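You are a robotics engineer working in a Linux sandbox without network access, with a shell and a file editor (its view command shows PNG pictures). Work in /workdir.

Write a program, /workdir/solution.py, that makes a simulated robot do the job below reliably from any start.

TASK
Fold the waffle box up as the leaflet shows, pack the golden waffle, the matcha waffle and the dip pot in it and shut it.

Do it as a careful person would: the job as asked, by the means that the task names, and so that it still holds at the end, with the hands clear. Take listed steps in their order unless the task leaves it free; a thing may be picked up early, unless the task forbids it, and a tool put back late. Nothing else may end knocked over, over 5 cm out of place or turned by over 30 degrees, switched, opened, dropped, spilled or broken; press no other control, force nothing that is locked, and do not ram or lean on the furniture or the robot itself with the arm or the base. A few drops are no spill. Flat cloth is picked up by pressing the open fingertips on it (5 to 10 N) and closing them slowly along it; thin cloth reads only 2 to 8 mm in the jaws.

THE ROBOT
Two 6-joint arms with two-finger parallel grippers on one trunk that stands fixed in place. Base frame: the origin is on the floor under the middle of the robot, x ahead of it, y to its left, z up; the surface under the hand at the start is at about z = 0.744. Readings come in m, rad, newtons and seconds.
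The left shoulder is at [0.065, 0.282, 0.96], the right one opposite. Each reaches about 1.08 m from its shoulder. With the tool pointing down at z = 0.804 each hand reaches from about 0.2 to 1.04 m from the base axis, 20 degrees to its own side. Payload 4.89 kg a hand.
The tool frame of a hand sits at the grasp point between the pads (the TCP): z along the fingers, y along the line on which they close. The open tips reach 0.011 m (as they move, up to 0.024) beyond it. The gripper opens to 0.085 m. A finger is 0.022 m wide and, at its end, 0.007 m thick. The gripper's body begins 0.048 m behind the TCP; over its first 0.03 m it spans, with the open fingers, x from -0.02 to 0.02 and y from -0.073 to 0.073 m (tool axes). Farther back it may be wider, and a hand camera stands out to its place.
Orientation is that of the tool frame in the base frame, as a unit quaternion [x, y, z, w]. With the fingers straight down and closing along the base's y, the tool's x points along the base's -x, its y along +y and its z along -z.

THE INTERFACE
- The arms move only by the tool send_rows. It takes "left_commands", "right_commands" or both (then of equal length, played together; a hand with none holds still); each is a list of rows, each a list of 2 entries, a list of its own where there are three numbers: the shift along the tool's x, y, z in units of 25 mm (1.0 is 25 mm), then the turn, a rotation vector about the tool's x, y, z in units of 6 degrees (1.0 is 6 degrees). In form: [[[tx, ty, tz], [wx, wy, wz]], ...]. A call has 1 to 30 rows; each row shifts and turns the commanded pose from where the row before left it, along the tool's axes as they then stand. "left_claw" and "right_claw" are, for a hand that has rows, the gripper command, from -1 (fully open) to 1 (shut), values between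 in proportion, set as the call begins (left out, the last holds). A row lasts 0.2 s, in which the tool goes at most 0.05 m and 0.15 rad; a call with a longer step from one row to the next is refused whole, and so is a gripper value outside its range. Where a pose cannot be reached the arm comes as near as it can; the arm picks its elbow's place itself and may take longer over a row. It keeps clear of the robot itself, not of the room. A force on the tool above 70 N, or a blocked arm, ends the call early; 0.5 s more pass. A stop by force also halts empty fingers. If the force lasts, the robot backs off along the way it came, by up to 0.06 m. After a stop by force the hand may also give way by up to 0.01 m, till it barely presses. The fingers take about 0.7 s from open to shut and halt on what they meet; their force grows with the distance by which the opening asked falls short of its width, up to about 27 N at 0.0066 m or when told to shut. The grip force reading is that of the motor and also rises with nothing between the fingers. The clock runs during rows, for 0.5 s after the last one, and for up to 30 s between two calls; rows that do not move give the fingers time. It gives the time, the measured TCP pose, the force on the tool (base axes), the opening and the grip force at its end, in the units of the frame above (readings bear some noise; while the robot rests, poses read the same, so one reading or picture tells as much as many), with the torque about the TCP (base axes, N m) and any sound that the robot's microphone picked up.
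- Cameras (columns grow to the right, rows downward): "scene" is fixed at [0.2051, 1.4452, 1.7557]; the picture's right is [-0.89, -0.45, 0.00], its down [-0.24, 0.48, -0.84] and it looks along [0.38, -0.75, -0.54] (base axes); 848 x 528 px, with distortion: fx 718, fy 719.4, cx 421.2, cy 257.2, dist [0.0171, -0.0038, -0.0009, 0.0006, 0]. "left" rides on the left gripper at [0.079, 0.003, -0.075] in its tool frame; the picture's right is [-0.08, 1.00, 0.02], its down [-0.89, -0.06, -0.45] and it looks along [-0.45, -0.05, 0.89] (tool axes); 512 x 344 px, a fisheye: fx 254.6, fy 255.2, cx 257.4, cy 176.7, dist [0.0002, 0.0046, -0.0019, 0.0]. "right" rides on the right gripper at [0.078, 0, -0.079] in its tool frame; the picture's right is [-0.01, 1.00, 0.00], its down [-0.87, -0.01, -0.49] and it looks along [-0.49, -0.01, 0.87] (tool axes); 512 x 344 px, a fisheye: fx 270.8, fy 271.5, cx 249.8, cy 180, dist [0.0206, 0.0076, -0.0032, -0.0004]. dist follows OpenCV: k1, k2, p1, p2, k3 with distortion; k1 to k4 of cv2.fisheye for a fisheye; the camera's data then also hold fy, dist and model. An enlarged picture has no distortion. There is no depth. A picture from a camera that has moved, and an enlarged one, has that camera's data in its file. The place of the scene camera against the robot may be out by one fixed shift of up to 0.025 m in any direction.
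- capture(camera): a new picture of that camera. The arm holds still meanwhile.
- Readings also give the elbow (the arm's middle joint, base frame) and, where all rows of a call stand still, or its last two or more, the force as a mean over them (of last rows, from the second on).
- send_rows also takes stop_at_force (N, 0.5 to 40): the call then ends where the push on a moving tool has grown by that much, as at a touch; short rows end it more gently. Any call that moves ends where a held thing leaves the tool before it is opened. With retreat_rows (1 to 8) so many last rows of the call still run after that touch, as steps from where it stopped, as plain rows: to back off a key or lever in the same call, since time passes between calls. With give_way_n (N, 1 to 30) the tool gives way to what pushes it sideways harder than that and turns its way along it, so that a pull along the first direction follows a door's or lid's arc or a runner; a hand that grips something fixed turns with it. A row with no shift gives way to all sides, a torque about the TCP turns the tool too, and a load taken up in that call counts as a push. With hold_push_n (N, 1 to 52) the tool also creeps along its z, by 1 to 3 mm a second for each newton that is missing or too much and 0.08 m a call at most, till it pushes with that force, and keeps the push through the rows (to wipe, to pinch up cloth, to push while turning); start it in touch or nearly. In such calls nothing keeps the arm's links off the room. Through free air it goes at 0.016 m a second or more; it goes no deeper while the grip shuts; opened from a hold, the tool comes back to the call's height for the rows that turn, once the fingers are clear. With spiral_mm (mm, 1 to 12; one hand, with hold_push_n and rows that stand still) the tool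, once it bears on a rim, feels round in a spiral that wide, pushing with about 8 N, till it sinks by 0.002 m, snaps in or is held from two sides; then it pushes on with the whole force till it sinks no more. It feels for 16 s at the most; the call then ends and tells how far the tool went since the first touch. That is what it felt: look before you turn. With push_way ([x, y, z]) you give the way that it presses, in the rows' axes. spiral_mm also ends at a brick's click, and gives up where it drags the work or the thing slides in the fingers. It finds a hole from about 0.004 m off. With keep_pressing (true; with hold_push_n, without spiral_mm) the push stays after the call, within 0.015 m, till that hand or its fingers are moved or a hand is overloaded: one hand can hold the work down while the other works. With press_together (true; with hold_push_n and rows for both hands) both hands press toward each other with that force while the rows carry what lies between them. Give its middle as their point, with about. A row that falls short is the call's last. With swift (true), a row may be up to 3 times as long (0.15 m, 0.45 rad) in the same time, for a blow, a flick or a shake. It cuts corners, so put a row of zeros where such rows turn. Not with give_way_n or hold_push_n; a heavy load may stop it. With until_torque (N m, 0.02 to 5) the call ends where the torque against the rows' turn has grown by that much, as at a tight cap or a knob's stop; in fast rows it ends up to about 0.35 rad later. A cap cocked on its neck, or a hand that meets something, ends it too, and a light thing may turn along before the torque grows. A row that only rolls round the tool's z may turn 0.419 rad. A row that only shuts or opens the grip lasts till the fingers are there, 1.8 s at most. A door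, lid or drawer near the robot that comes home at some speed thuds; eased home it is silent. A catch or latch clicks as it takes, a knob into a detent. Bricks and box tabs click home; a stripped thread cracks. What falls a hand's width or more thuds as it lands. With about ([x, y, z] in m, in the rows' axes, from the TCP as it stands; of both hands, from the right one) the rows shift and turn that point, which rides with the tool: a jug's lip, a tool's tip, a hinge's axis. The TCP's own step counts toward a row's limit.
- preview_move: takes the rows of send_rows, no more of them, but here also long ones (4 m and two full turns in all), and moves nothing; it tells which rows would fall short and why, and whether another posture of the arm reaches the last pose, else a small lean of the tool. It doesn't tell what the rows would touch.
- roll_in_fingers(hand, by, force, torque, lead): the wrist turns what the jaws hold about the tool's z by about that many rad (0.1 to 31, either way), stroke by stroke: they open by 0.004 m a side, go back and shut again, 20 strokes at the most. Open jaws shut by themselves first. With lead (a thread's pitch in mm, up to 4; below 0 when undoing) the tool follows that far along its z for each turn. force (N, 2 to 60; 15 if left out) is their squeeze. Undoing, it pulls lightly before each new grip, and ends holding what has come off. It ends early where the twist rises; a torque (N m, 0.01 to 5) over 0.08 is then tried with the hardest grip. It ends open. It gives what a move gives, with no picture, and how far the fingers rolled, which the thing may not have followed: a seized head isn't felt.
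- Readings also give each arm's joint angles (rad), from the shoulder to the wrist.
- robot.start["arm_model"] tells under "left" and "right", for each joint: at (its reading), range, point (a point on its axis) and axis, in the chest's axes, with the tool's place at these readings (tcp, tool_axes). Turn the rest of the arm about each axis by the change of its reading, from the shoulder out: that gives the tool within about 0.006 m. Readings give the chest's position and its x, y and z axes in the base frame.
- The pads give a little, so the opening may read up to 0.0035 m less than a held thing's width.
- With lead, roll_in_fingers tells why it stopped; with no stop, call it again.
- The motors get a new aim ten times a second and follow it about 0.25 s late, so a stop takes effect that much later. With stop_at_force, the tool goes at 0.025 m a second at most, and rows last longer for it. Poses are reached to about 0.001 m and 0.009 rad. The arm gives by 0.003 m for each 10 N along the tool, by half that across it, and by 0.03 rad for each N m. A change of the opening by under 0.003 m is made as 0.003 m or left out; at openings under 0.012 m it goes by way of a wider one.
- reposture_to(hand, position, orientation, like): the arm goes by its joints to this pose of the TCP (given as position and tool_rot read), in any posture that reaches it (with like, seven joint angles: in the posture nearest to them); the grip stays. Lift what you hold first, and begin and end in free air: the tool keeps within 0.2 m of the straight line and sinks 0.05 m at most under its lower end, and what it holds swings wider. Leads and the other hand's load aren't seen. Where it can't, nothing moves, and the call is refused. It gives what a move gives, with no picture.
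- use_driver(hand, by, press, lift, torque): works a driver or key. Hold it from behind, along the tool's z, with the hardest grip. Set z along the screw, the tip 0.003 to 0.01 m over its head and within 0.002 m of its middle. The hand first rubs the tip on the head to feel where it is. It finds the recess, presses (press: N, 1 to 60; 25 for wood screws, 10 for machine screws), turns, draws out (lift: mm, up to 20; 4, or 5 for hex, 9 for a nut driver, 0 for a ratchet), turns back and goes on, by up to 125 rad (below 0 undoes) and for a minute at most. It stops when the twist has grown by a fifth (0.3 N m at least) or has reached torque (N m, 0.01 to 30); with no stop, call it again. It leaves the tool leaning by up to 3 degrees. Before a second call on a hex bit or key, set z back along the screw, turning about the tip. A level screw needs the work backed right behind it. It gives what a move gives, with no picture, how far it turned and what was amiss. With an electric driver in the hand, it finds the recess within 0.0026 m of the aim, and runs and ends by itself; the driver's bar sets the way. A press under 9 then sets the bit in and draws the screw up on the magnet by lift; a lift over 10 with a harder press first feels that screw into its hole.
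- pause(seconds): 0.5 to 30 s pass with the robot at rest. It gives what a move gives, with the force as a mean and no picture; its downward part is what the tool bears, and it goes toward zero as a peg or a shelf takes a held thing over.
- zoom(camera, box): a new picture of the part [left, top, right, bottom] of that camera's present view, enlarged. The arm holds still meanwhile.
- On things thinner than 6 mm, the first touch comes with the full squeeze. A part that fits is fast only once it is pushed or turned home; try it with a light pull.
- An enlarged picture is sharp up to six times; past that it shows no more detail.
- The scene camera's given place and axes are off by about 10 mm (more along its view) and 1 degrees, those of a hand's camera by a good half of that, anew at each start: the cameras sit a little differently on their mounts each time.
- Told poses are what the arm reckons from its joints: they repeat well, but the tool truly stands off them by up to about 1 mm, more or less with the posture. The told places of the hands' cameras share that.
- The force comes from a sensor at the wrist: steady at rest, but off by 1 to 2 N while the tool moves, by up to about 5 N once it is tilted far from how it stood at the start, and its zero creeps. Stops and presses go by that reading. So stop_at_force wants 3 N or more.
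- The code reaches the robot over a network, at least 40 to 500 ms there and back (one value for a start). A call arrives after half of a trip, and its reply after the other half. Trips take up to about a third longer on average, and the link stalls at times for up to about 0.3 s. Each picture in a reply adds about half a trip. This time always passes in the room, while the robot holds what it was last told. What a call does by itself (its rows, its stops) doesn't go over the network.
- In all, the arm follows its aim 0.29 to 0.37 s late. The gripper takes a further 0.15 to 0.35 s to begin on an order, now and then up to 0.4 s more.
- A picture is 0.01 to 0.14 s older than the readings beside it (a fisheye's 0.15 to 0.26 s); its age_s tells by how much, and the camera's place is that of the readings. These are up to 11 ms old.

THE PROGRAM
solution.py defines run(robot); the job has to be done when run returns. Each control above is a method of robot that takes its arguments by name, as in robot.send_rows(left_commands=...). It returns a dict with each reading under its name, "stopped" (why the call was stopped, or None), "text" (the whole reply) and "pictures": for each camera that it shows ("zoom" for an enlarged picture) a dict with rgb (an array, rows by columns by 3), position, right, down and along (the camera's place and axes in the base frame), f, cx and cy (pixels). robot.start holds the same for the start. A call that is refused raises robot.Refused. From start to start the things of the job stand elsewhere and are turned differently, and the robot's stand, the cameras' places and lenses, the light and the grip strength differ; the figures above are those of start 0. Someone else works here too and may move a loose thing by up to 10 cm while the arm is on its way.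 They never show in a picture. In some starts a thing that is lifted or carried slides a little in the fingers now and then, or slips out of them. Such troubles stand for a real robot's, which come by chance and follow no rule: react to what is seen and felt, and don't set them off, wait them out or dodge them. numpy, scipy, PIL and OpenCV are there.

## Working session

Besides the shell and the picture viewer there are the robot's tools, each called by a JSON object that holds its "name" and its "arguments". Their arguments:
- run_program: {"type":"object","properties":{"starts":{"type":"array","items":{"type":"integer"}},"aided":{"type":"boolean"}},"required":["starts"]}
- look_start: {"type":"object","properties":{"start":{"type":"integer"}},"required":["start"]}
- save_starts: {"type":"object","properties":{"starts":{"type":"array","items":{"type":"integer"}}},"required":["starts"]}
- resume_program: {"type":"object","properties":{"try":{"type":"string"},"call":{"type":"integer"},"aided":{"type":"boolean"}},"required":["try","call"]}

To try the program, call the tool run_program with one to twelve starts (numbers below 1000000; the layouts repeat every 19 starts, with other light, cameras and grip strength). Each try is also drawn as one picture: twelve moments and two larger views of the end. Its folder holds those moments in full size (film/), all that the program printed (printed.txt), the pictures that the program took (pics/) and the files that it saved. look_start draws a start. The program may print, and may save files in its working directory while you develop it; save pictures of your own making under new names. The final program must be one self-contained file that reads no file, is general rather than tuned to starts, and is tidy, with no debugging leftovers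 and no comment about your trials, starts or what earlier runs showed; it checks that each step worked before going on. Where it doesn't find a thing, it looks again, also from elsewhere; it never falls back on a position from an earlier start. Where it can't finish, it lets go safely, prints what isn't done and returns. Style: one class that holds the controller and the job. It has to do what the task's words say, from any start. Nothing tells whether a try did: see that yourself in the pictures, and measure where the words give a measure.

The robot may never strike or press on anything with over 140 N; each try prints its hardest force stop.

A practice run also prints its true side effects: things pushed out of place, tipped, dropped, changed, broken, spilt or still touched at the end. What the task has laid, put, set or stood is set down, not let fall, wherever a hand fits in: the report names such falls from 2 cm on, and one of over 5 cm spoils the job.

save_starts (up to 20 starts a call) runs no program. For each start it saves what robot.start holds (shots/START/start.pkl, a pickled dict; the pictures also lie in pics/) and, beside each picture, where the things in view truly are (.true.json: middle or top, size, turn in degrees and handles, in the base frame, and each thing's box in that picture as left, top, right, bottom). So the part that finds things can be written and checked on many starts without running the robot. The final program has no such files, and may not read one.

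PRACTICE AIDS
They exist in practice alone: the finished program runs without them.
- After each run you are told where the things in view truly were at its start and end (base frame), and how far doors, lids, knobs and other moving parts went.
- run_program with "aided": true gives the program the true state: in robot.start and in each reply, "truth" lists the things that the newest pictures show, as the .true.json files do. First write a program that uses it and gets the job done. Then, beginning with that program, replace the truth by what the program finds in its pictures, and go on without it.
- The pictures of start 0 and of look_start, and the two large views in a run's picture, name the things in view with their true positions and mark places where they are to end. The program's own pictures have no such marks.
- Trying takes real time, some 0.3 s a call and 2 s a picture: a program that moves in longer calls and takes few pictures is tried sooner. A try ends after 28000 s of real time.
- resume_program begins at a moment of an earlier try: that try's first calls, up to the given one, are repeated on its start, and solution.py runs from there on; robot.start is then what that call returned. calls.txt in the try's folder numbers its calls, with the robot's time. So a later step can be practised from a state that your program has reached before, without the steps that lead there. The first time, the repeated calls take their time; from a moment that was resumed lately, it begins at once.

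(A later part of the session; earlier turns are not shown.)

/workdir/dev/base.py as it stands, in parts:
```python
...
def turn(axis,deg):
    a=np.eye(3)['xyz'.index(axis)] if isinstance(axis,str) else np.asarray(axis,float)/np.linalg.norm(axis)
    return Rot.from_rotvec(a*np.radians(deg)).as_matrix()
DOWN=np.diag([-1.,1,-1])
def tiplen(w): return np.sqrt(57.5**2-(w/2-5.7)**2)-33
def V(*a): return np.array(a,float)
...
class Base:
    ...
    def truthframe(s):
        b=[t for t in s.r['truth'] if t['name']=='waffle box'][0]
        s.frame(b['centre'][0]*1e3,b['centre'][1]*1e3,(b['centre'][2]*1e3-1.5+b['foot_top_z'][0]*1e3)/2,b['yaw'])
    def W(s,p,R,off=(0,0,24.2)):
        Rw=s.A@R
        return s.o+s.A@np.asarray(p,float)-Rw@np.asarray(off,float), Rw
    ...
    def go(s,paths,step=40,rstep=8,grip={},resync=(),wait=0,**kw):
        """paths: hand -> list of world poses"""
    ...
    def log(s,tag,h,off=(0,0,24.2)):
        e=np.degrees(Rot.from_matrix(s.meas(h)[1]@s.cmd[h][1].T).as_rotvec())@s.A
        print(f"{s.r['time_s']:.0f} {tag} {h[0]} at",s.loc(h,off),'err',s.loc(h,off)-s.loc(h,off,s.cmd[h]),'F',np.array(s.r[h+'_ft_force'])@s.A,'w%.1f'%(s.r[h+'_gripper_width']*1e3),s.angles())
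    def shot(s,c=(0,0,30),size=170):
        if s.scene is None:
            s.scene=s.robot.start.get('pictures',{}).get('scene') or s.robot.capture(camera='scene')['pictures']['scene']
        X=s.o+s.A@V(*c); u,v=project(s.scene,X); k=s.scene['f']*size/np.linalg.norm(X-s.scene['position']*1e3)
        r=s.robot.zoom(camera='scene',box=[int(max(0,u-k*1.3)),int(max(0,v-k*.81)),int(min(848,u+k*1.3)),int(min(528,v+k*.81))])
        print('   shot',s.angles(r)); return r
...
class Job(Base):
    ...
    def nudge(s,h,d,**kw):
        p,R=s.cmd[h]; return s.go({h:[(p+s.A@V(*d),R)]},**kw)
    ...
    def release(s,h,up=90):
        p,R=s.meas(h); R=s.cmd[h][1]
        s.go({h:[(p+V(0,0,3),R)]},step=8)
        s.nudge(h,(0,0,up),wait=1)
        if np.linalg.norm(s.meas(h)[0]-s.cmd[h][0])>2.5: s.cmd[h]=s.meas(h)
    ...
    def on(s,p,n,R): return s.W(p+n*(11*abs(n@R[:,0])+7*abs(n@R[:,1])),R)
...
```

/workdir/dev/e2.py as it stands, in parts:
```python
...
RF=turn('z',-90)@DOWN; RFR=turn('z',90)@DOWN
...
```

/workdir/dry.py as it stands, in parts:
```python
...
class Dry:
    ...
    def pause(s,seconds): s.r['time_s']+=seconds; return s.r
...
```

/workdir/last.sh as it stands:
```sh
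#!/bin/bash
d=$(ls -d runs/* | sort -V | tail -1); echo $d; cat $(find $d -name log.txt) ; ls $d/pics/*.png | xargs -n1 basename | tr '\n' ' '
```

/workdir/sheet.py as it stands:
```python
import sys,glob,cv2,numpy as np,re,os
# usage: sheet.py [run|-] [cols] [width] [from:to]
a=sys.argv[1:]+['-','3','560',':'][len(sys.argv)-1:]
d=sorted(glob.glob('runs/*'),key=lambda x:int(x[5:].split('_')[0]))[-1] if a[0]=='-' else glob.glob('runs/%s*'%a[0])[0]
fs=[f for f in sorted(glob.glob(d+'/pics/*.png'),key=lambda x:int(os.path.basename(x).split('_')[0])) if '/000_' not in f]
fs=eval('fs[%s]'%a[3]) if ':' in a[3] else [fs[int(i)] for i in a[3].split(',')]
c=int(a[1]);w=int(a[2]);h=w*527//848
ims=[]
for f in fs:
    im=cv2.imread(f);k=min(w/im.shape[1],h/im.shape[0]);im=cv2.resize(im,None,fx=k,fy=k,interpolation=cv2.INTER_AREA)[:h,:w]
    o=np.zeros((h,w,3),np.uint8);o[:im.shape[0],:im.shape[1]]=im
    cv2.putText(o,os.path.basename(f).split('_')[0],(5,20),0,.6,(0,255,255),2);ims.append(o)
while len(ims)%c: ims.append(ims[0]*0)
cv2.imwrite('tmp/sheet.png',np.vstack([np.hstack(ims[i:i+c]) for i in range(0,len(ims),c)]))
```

```bash
cd /workdir && ./last.sh 2>/dev/null | sed -E 's/ (LFE|RFE|FW|IW|WT|LS|RS|LBE|RBE|LLW|RLW)=[0-9.]+//g'; tail -1 runs/036*/calls.txt; python3 sheet.py - 1 700 -1:
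```

```text
runs/036_start9
426 hold r at [-81.6 -66.6  61.9] err [1.4 0.4 7.9] F [-0.  -0.1 15.5] w0.0 box[0.  0.  1.2] y21 t0 LF=60 L=-1 BW=13.8
428 k0 l at [  0.3 227.6  14.4] err [ 0.3  2.4 -0.3] F [1.9 5.9 0.9] w85.6 box[0.  0.  1.2] y21 t0 L=-1 LF=90.6 BW=11.2
430 k1 l at [  0.8 166.9 114.2] err [0.8 3.3 2.4] F [0.7 8.2 8.5] w85.6 box[-0.6 -7.3  1.2] y20 t0 LF=62.5 L=15.7 BW=33
432 k2 l at [ -1.1  62.  161.9] err [-1.1  0.2 -0.8] F [-0.6  0.2  0.7] w85.1 box[-0.6 -7.3  1.2] y20 t0 LF=60.4 L=15.2 BW=68.9
434 l60 l at [ -1.7 -69.1 102.2] err [-1.7  0.  -0.8] F [ 1.7  0.4 -0.1] w85.1 box[-0.6 -7.3  1.2] y20 t0 LF=60.3 L=56.9 BW=90.5
435 l68 l at [ -1.  -49.1  76.8] err [-1.  -0.2 -0. ] F [ 0.8 -1.8  1.2] w85.6 box[-0.6 -7.3  1.2] y20 t0 LF=60.5 L=67.3 BW=88
437 tuck l at [ -1.8 -70.3  79.3] err [-1.8 -0.3 -0.7] F [ 1.4 -2.4  1.1] w85.1 box[-0.6 -7.3  1.2] y20 t0 LF=92.8 L=68.9 BW=84.7
438 tuck l at [ -1.8 -62.7  79.6] err [-1.8 -0.7 -0.4] F [-0.3 -2.5  0.8] w85.1 box[-0.6 -7.3  1.2] y20 t0 L=67.9 LF=103.7 BW=84.5
439 tuck l at [ -1.8 -58.5  79.5] err [-1.8 -0.5 -0.5] F [ 0.5 -3.9  1.5] w85.1 box[-0.6 -7.3  1.2] y20 t0 L=67.6 LF=109.2 BW=84.4
440 in l at [ -1.5 -60.8  75.8] err [-1.5 -0.8 -0.2] F [ 1.1 -2.9  0.8] w85.1 box[-0.6 -7.3  1.2] y20 t0 L=69 LF=107.6 BW=84.7
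441 in l at [ -1.3 -60.9  71.2] err [-1.3 -0.9 -0.8] F [ 3.1 -3.2  0.9] w85.1 box[-0.6 -7.3  1.2] y20 t0 L=70.5 LF=108.5 BW=85
443 in l at [ -1.5 -60.2  68.5] err [-1.5 -0.2  0.5] F [ 1.4 -2.2  3.8] w86.1 box[-0.6 -7.3  1.2] y20 t0 L=71.4 LF=110 BW=85.2
444 in l at [ -1.  -69.   64.7] err [-1.   3.   2.7] F [-3.5  6.6 10.8] w85.6 box[ 0.3 -7.6  1.2] y20 t0 L=73 LF=120.5 BW=90.5
   !! reach,gap,q6 margins [220.3   7.1 146.1]
445 in l at [   3.8 -107.5   65.5] err [3.8 7.5 6.5] F [11.3 19.7 18.7] w85.6 box[  6.3 -42.1   1.2] y4 t0 LF=138.8 L=82 BW=87
   !! reach,gap,q6 margins [220.3   9.8 146.1]
446 in l at [   4.  -107.5   64.8] err [4.  7.5 9.8] F [ 9.5 18.4 25.3] w85.6 box[  6.3 -42.1   1.2] y4 t0 LF=138.7 L=82 BW=87
467 held l at [  5.5 -65.7  52.4] err [ 5.5  7.3 11.8] F [11.  16.3 24.7] w85.6 box[  7.3 -42.4   1.2] y4 t0 LF=138.9 L=82.5 BW=86.7
   !! reach,gap,q6 margins [219.6   9.6 146.1]
468 up l at [  3.6 -68.1  54. ] err [3.6 4.9 5.4] F [10.5 12.1 13.8] w85.6 box[  7.3 -42.4   1.2] y4 t0 LF=138.9 L=82.5 BW=86.7
   !! reach,gap,q6 margins [218.8   9.7 146.1]
470 up l at [  1.2 -70.2  55.6] err [1.2 2.8 2. ] F [6.5 5.4 6.9] w85.6 box[  7.3 -42.4   1.2] y3 t0 LF=139.2 L=82.3 BW=86.7
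   !! reach,gap,q6 margins [194.5   7.7 146.1]
471 up l at [ -1.2 -72.9 152.3] err [-1.2  0.1 -1.2] F [ 0.6 -0.4 -0.5] w85.1 box[  3.3 -52.7   1.2] y5 t0 LF=83.5 L=55.8 BW=69.1
486 free l at [ -1.2 -72.8 152.3] err [-1.2  0.2 -1.2] F [ 0.5 -0.6 -0.2] w85.1 box[  2.  -53.3   1.2] y6 t0 LF=83.4 L=56.2 BW=68.2
496 free l at [ -1.1 -72.8 152.3] err [-1.1  0.1 -1.2] F [ 0.4 -0.8 -0.3] w85.1 box[  2.  -53.3   1.2] y6 t0 LF=83.4 L=56.2 BW=68.2
507 free l at [ -1.1 -72.8 152.3] err [-1.1  0.1 -1.2] F [ 0.4 -0.8 -0.2] w85.1 box[  2.  -53.3   1.2] y6 t0 LF=83.4 L=56.2 BW=68.2
   shot box[  2.  -53.3   1.2] y6 t0 LF=83.4 L=56.2 BW=68.2
260_scene.png 261_zoom.png 209 507.5 s zoom
```

View /workdir/tmp/sheet.png

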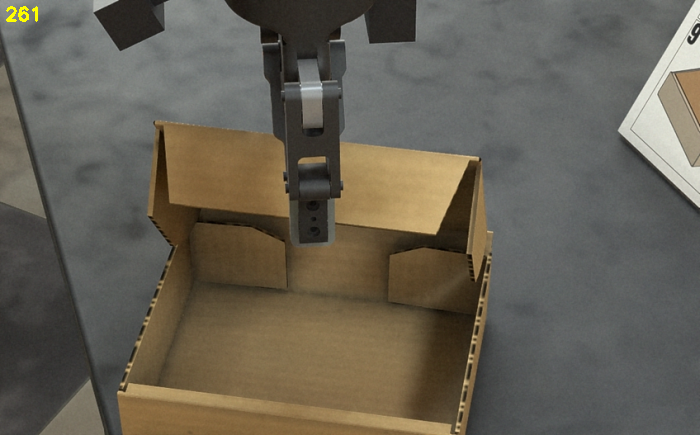

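```bash
cd /workdir && awk '$2>431 && $2<436' runs/036_start9/calls.txt; cat > dev/r.py <<'E'
def run(robot):
    s=Job(robot); s.truthframe(); w=62
    def B(p,w=w,t=0): return s.W(p,turn('x',t)@DOWN,(0,w/2,tiplen(w)))
    def Z(y,f): return B(V(0,y,56.2+(80-y)*np.tan(np.radians(f))))
    off=(0,w/2,tiplen(w))
    s.go({L:[Z(-35,24)]},wait=1); s.log('l66',L,off)
    s.go({L:[Z(-35,24)]},grip={L:w},wait=3); s.log('l66',L,off)
    s.go({L:[Z(-20,23),Z(6,22)]},step=8,wait=1); s.log('tuck',L,off)
    s.go({L:[Z(5,19),Z(4,16),Z(2,13)]},wait=1); s.log('in',L,off)
    s.go({L:[Z(-25,10),Z(-35,5),Z(-35,0)]},wait=1); s.log('in',L,off)
    s.go({L:[Z(-35,-2)]},wait=1); s.log('in',L,off)
    s.r=robot.pause(seconds=20); s.log('held',L)
    for d in [(0,0,8),(0,0,5),(0,0,120)]:
        s.nudge(L,d,wait=1); s.log('up',L)
    s.release(R,30); s.nudge(R,(-100,-100,100))
    for i in range(3): s.r=robot.pause(seconds=15); s.log('free',L)
    s.shot((0,0,60),160)
E
cat dev/base.py dev/e2.py dev/r.py > solution.py
```

```text
186 431.9 s send_rows
187 434.0 s send_rows
188 435.4 s send_rows
```

{"name": "resume_program", "arguments": {"try": "036_start9", "call": 187, "aided": true}}

```text
start 9: the program ran to its end; ended at 520 s after 18 calls; force stops 0; side effects: waffle box lid is still touched; picture: runs/037_start9/film.png
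truly, at the start (base frame, m): waffle box middle [0.703, 0.255, 0.742], turned 20.0 degrees; golden waffle middle [1.013, -0.119, 0.751], turned -70.0 degrees; waffle box inside top [0.703, 0.257, 0.744], turned 20.0 degrees; matcha waffle middle [0.846, -0.094, 0.751], turned 73.0 degrees; dip pot middle [0.951, 0.035, 0.752], turned 44.0 degrees; waffle box left lid wing middle [0.532, 0.41, 0.742], turned to 0.0 degrees (shut 90.0, open 0.0); waffle box left back ear middle [0.557, 0.311, 0.742], turned to 0.0 degrees (shut 90.0, open 0.0); waffle box lid middle [0.634, 0.444, 0.742], turned to 0.0 degrees (shut 90.0, open 0.0); waffle box back wall middle [0.667, 0.352, 0.742], turned to -0.0 degrees (shut 90.0, open 0.0); waffle box left side middle [0.592, 0.215, 0.742], turned to -0.0 degrees (shut 90.0, open 0.0); waffle box lid flap middle [0.601, 0.532, 0.742], turned to 0.0 degrees (shut 90.0, open 0.0); waffle box right lid wing middle [0.733, 0.484, 0.742], turned to 0.0 degrees (shut 90.0, open 0.0); waffle box right back ear middle [0.778, 0.392, 0.742], turned to 0.0 degrees (shut 90.0, open 0.0); waffle box right side middle [0.814, 0.296, 0.742], turned to -0.0 degrees (shut 90.0, open 0.0); waffle box left front ear middle [0.628, 0.118, 0.742], turned to -0.0 degrees (shut 90.0, open 0.0); waffle box front wall middle [0.739, 0.158, 0.742], turned to -0.0 degrees (shut 90.0, open 0.0)
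truly, at the end (base frame, m): waffle box middle [0.722, 0.212, 0.742], turned 16.0 degrees; golden waffle middle [1.013, -0.119, 0.751], turned -70.0 degrees; waffle box inside top [0.722, 0.214, 0.744], turned 16.0 degrees; matcha waffle middle [0.846, -0.094, 0.751], turned 73.0 degrees; dip pot middle [0.951, 0.035, 0.752], turned 44.0 degrees; waffle box lid flap middle [0.729, 0.189, 0.898], turned to 60.7 degrees (shut 90.0, open 0.0); waffle box lid middle [0.711, 0.254, 0.848], turned to 55.9 degrees (shut 90.0, open 0.0); waffle box left lid wing middle [0.631, 0.214, 0.837], turned to 87.9 degrees (shut 90.0, open 0.0); waffle box wall top middle [0.742, 0.141, 0.795], turned to 91.6 degrees (shut 90.0, open 0.0); waffle box right lid wing middle [0.799, 0.261, 0.837], turned to 90.2 degrees (shut 90.0, open 0.0); waffle box inner wall middle [0.741, 0.145, 0.769], turned to 87.6 degrees (shut 90.0, open 0.0); waffle box front wall middle [0.743, 0.138, 0.769], turned to 89.5 degrees (shut 90.0, open 0.0); waffle box left front ear middle [0.682, 0.125, 0.769], turned to 89.6 degrees (shut 90.0, open 0.0); waffle box left side middle [0.634, 0.187, 0.769], turned to 89.4 degrees (shut 90.0, open 0.0); waffle box right side middle [0.811, 0.237, 0.769], turned to 89.4 degrees (shut 90.0, open 0.0); waffle box back wall middle [0.7, 0.293, 0.768], turned to 74.8 degrees (shut 90.0, open 0.0)
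truly, parts that move: waffle box left lid wing turns from 90 (shut) to 0 (open) degrees: 0 at the start, 0 to 89.2 on the way, 87.9 at the end; waffle box left back ear turns from 90 (shut) to 0 (open) degrees: 0 at the start, 0 to 90 on the way, 88.6 at the end; waffle box lid turns from 90 (shut) to 0 (open) degrees: 0 at the start, -1 to 76.5 on the way, 55.9 at the end; waffle box back wall turns from 90 (shut) to 0 (open) degrees: -0 at the start, -0 to 90.5 on the way, 74.8 at the end; waffle box left side turns from 90 (shut) to 0 (open) degrees: -0 at the start, -0 to 89.4 on the way, 89.4 at the end; waffle box lid flap turns from 90 (shut) to 0 (open) degrees: 0 at the start, 0 to 90.6 on the way, 60.7 at the end; waffle box right lid wing turns from 90 (shut) to 0 (open) degrees: 0 at the start, 0 to 90.4 on the way, 90.2 at the end; waffle box right back ear turns from 90 (shut) to 0 (open) degrees: 0 at the start, 0 to 89.5 on the way, 89.5 at the end
```

```bash
cd /workdir && ./last.sh 2>/dev/null | sed -E 's/ (LFE|RFE|FW|IW|WT|LS|RS|LBE|RBE|LLW|RLW)=[0-9.]+//g'; tail -1 runs/037*/calls.txt; python3 sheet.py - 1 600 -1:
```

```text
runs/037_start9
435 l66 l at [  0.  -34.8 107.1] err [ 0.   0.2 -0.3] F [-0.2  0.3  0.2] w85.1 box[ 0.9 -0.3  1.2] y20 t0 LF=60.3 L=58.2 BW=90.5
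437 l66 l at [ -0.3 -34.7 107.6] err [-0.3  0.3  0.2] F [0.  0.3 0.5] w62.4 box[ 0.9 -0.3  1.2] y20 t0 LF=60.3 L=63.8 BW=90.5
440 tuck l at [-0.3  2.4 89. ] err [-0.3 -3.6  2.9] F [ 1.4 -9.6  5.4] w63.2 box[0.7 1.9 1.2] y20 t0 LF=83.1 L=71.2 BW=85.1
441 in l at [-0.3  1.6 87.4] err [-0.3 -0.4 13.2] F [-4.8  0.5 27. ] w64.3 box[0.7 1.9 1.2] y21 t0 LF=82.7 L=71.7 BW=85.2
   !! reach,gap,q6 margins [212.5   2.6 146.3]
   >> ['stopped in row 3 (left hand): the held thing left the tool; the commanded pose is now the measured one']
443 in l at [  8.2 -20.4  85.5] err [0. 0. 0.] F [ 1.3 -1.9  1.9] w62.7 box[  9.6 -17.3   1.2] y12 t0 LF=85.7 L=73.2 BW=86.5
   !! reach,gap,q6 margins [208.9   4.6 146.3]
445 in l at [  7.1 -27.2  75.3] err [ 7.1  7.8 23.1] F [10.1 19.2 42.8] w66.4 box[ 10.  -16.4   1.2] y13 t0 LF=65.5 L=76.5 BW=88.7
465 held l at [  6.8 -58.7  68.1] err [ 6.8  7.3 21.5] F [10.6 16.7 42.6] w65.9 box[ 10.  -16.4   1.2] y13 t0 LF=65.4 L=76.5 BW=88.8
   !! reach,gap,q6 margins [213.5   6.4 146.3]
466 up l at [  6.6 -58.6  69.2] err [ 6.6  7.4 14.6] F [13.5 16.9 27.6] w65.3 box[  9.6 -17.3   1.2] y13 t0 LF=65.4 L=76.5 BW=88.9
   !! reach,gap,q6 margins [212.7   6.7 146.3]
468 up l at [  6.2 -58.9  70.1] err [ 6.2  7.1 10.4] F [15.3 15.2 18. ] w64.3 box[  9.6 -17.3   1.2] y13 t0 LF=65.4 L=76.5 BW=88.9
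   !! reach,gap,q6 margins [180.4   7.8 146.3]
   >> ['stopped in row 3 (left hand): the held thing left the tool; the commanded pose is now the measured one']
469 up l at [ -0.3 -65.1 150.6] err [0. 0. 0.] F [ 0.7  0.4 -0.4] w61.6 box[  6.7 -34.3   1.2] y15 t0 LF=60.7 L=55.9 BW=75.5
488 free l at [ -0.5 -65.1 151.3] err [-0.1 -0.1  0.7] F [0.6 0.2 0.2] w61.6 box[  5.6 -37.2   1.2] y16 t0 LF=60.7 L=55.9 BW=74.8
504 free l at [ -0.5 -65.1 151.3] err [-0.1 -0.1  0.7] F [0.7 0.2 0.1] w61.6 box[  5.6 -37.2   1.2] y16 t0 LF=60.7 L=55.9 BW=74.8
520 free l at [ -0.5 -65.1 151.3] err [-0.1 -0.1  0.7] F [0.4 0.3 0.2] w61.6 box[  5.6 -37.2   1.2] y16 t0 LF=60.7 L=55.9 BW=74.8
   shot box[  5.6 -37.2   1.2] y16 t0 LF=60.7 L=55.9 BW=74.8
257_scene.png 258_zoom.png 205 520.2 s zoom
```

View /workdir/tmp/sheet.png

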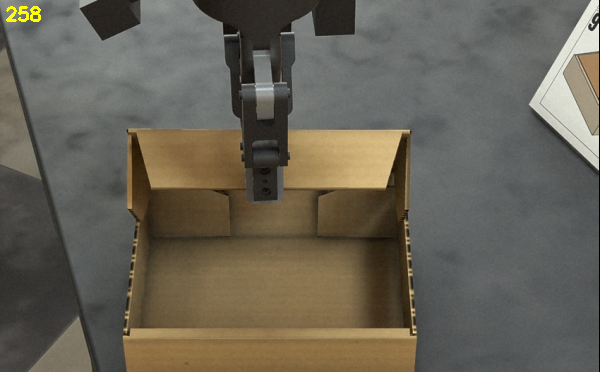

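```bash
cd /workdir; cat > dev/r.py <<'E'
def run(robot):
    s=Job(robot); s.truthframe(); w=75
    RH=turn('x',45)@RFR
    e=lambda a:V(0,np.cos(np.radians(a)),np.sin(np.radians(a)))
    def D(l,q,r=28): return s.on(V(0,76.2,54.7)+142.9*e(90+l)+r*e(90+l+q)+1.5*e(l+q),e(l+q),RH)
    def S(l,b=12):
        f=np.radians(90-l); t=np.degrees(f+np.arcsin(b*np.cos(f)/w))
        return s.W((0,78.3,56.2-b),turn('x',-t)@DOWN,(0,w/2,tiplen(w)))
    s.go({R:[s.W((0,-120,72),RH),s.W((0,-120,125),RH)],L:[s.W((0,45,92),turn('x',-42)@RF)]})
    s.go({L:[s.W((0,40,92),turn('x',-42)@DOWN)]})
    s.go({L:[s.cmd[L]]},grip={L:w},wait=5); s.log('open',L)
    s.truthframe()
    s.go({L:[S(55),S(68)]},wait=1); s.log('b',L)
    s.go({R:[D(68,q) for q in (40,55,70,90,108)]},wait=1); s.log('tuck',R); s.log('',L)
    s.go({R:[D(l,108) for l in (72,76)],L:[S(l) for l in (72,76)]},wait=1); s.log('in',R); s.log('in',L)
    s.go({R:[s.W((0,-100,75),RH),s.W((0,-170,170),RH)]},wait=1); s.log('back',R)
    s.go({L:[S(l) for l in (80,85,90)]},wait=1); s.log('dn',L)
    s.go({L:[S(94)]},wait=1); s.log('dn',L)
    s.r=robot.pause(seconds=20); s.log('held',L)
    for d in [(0,3,5),(0,3,5),(0,60,130)]:
        s.nudge(L,d,wait=1); s.log('up',L)
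    s.nudge(R,(-150,0,0))
    for i in range(3): s.r=robot.pause(seconds=10); s.log('free',L)
    s.shot((0,0,60),160)
E
cat dev/base.py dev/e2.py dev/r.py > solution.py; python3 dry.py 9
```

```text
   shot box[0.  0.  1.2] y20 t0
```

{"name": "resume_program", "arguments": {"try": "034_start9", "call": 182, "aided": true}}

```text
start 9: the program ran to its end; ended at 505 s after 19 calls; force stops 0; side effects: none; picture: runs/038_start9/film.png
truly, at the start (base frame, m): waffle box middle [0.703, 0.255, 0.742], turned 20.0 degrees; golden waffle middle [1.013, -0.119, 0.751], turned -70.0 degrees; waffle box inside top [0.703, 0.257, 0.744], turned 20.0 degrees; matcha waffle middle [0.846, -0.094, 0.751], turned 73.0 degrees; dip pot middle [0.951, 0.035, 0.752], turned 44.0 degrees; waffle box left lid wing middle [0.532, 0.41, 0.742], turned to 0.0 degrees (shut 90.0, open 0.0); waffle box left back ear middle [0.557, 0.311, 0.742], turned to 0.0 degrees (shut 90.0, open 0.0); waffle box lid middle [0.634, 0.444, 0.742], turned to 0.0 degrees (shut 90.0, open 0.0); waffle box back wall middle [0.667, 0.352, 0.742], turned to -0.0 degrees (shut 90.0, open 0.0); waffle box left side middle [0.592, 0.215, 0.742], turned to -0.0 degrees (shut 90.0, open 0.0); waffle box lid flap middle [0.601, 0.532, 0.742], turned to 0.0 degrees (shut 90.0, open 0.0); waffle box right lid wing middle [0.733, 0.484, 0.742], turned to 0.0 degrees (shut 90.0, open 0.0); waffle box right back ear middle [0.778, 0.392, 0.742], turned to 0.0 degrees (shut 90.0, open 0.0); waffle box right side middle [0.814, 0.296, 0.742], turned to -0.0 degrees (shut 90.0, open 0.0); waffle box left front ear middle [0.628, 0.118, 0.742], turned to -0.0 degrees (shut 90.0,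 open 0.0); waffle box front wall middle [0.739, 0.158, 0.742], turned to -0.0 degrees (shut 90.0, open 0.0)
truly, at the end (base frame, m): waffle box middle [0.8, 0.018, 0.742], turned 21.0 degrees; golden waffle middle [1.013, -0.119, 0.751], turned -70.0 degrees; waffle box inside top [0.799, 0.019, 0.744], turned 21.0 degrees; matcha waffle middle [0.85, -0.106, 0.751], turned 69.0 degrees; dip pot middle [0.951, 0.035, 0.752], turned 44.0 degrees; waffle box lid flap middle [0.744, 0.16, 0.933], turned to 47.1 degrees (shut 90.0, open 0.0); waffle box lid middle [0.749, 0.148, 0.846], turned to 27.2 degrees (shut 90.0, open 0.0); waffle box left lid wing middle [0.674, 0.099, 0.856], turned to 89.1 degrees (shut 90.0, open 0.0); waffle box right lid wing middle [0.837, 0.162, 0.856], turned to 90.4 degrees (shut 90.0, open 0.0); waffle box left side middle [0.714, -0.016, 0.769], turned to 88.8 degrees (shut 90.0, open 0.0); waffle box wall top middle [0.826, -0.051, 0.796], turned to 82.2 degrees (shut 90.0, open 0.0); waffle box inner wall middle [0.825, -0.047, 0.77], turned to 97.0 degrees (shut 90.0, open 0.0); waffle box front wall middle [0.827, -0.054, 0.769], turned to 89.5 degrees (shut 90.0, open 0.0); waffle box left back ear middle [0.714, 0.065, 0.769], turned to 85.4 degrees (shut 90.0, open 0.0); waffle box back wall middle [0.765, 0.107, 0.76], turned to 43.2 degrees (shut 90.0, open 0.0); waffle box right back ear middle [0.831, 0.111, 0.769], turned to 85.4 degrees (shut 90.0, open 0.0)
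truly, parts that move: waffle box left lid wing turns from 90 (shut) to 0 (open) degrees: 0 at the start, 0 to 89.2 on the way, 89.1 at the end; waffle box left back ear turns from 90 (shut) to 0 (open) degrees: 0 at the start, 0 to 90 on the way, 85.4 at the end; waffle box lid turns from 90 (shut) to 0 (open) degrees: 0 at the start, 0 to 57.1 on the way, 27.2 at the end; waffle box back wall turns from 90 (shut) to 0 (open) degrees: -0 at the start, -0 to 90.5 on the way, 43.2 at the end; waffle box left side turns from 90 (shut) to 0 (open) degrees: -0 at the start, -0 to 88.8 on the way, 88.8 at the end; waffle box lid flap turns from 90 (shut) to 0 (open) degrees: 0 at the start, 0 to 58.7 on the way, 47.1 at the end; waffle box right lid wing turns from 90 (shut) to 0 (open) degrees: 0 at the start, 0 to 90.4 on the way, 90.4 at the end; waffle box right back ear turns from 90 (shut) to 0 (open) degrees: 0 at the start, 0 to 90 on the way, 85.4 at the end
```

```bash
cd /workdir && ./last.sh 2>/dev/null | sed -E 's/ (LFE|RFE|FW|IW|WT|LS|RS|LBE|RBE|LLW|RLW)=[0-9.]+//g'; tail -1 runs/038*/calls.txt; python3 sheet.py - 1 600 -1:
```

```text
runs/038_start9
436 open l at [-0.5 39.3 91.8] err [-0.5 -0.7 -0.2] F [-2.3  1.  -2.5] w75.2 box[   4.8 -118.6    1.2] y21 t0 L=28.6 LF=58.6 BW=49.8
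   !! reach,gap,q6 margins [290.3   0.8 153.1]
438 b l at [-1.1 40.4 55.6] err [-1.1 -0.8  0.4] F [-1.5  1.5 -1.5] w74.9 box[   0.7 -118.1    1.2] y21 t0 L=29.1 LF=46.8 BW=51.1
   !! reach,gap,q6 margins [75.3  0.4 72.6]
440 tuck r at [ -0.3 -67.1  80.9] err [-0.3 -0.2  0. ] F [-1.5 -0.2  0.6] w0.0 box[   0.7 -118.1    1.2] y21 t0 L=29.1 BW=50.9 LF=46.8
440  l at [-0.9 40.7 55.6] err [-0.9 -0.6  0.4] F [-1.2  0.2 -1.2] w75.2 box[   0.7 -118.1    1.2] y21 t0 L=29.1 BW=50.9 LF=46.8
442 in r at [  0.4 -70.4  61.1] err [ 0.4 -0.1  0.5] F [-1.2  0.2  1.2] w0.0 box[   1.9 -120.7    1.2] y21 t0 L=30 BW=53.5 LF=46.9
442 in l at [-0.6 39.  49.9] err [-0.6 -1.1 -0.4] F [-1.2  0.6 -0.9] w75.2 box[   1.9 -120.7    1.2] y21 t0 L=30 BW=53.5 LF=46.9
443 back r at [   0.4 -170.4  170.1] err [ 0.4 -0.4  0.1] F [-1.4  0.4 -0.2] w0.0 box[   1.5 -121.6    1.2] y21 t0 L=30.1 BW=53.4 LF=46.9
445 dn l at [-0.9 39.  41.1] err [-0.9 -0.8  0.1] F [ 0.1 -0.  -0.1] w75.2 box[   1.8 -129.2    1.2] y21 t0 L=31.4 BW=56.7 LF=47.1
446 dn l at [-0.5 39.1 37.8] err [-0.5 -1.  -0.6] F [-0.1  0.6  0.1] w75.2 box[   1.3 -133.3    1.2] y21 t0 L=31.5 BW=56.7 LF=47.1
467 held l at [-0.6 39.1 37.7] err [-0.6 -1.  -0.7] F [-0.1  0.6  0.1] w75.2 box[   1.3 -133.3    1.2] y21 t0 L=31.4 BW=56.7 LF=47.1
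468 up l at [-1.5 42.4 42.7] err [-1.5 -0.7 -0.7] F [ 0.7 -0.5 -0.4] w75.2 box[   1.3 -133.3    1.2] y21 t0 L=31.3 BW=55.1 LF=47.1
469 up l at [-1.  45.3 47.8] err [-1.  -0.8 -0.6] F [ 0.6 -0.  -0.8] w75.2 box[   2.2 -133.7    1.2] y21 t0 L=30.9 BW=53.8 LF=47.1
471 up l at [ -0.4 105.7 177.9] err [-0.4 -0.5 -0.5] F [ 0.5 -0.6 -0.1] w75.2 box[   2.2 -133.7    1.2] y21 t0 LF=47.1 L=27.2 BW=43.2
483 free l at [ -0.5 105.4 177.7] err [-0.5 -0.8 -0.7] F [-0.3 -0.3 -0.2] w75.2 box[   2.2 -133.7    1.2] y21 t0 LF=47.1 L=27.2 BW=43.2
494 free l at [ -0.5 105.4 177.7] err [-0.5 -0.8 -0.7] F [-0.3 -0.3 -0.2] w75.2 box[   2.2 -133.7    1.2] y21 t0 LF=47.1 L=27.2 BW=43.2
505 free l at [ -0.5 105.4 177.7] err [-0.5 -0.8 -0.7] F [-0.3 -0.2  0. ] w75.2 box[   2.2 -133.7    1.2] y21 t0 LF=47.1 L=27.2 BW=43.2
   shot box[   2.2 -133.7    1.2] y21 t0 LF=47.1 L=27.2 BW=43.2
252_scene.png 253_zoom.png 201 505.0 s zoom
```

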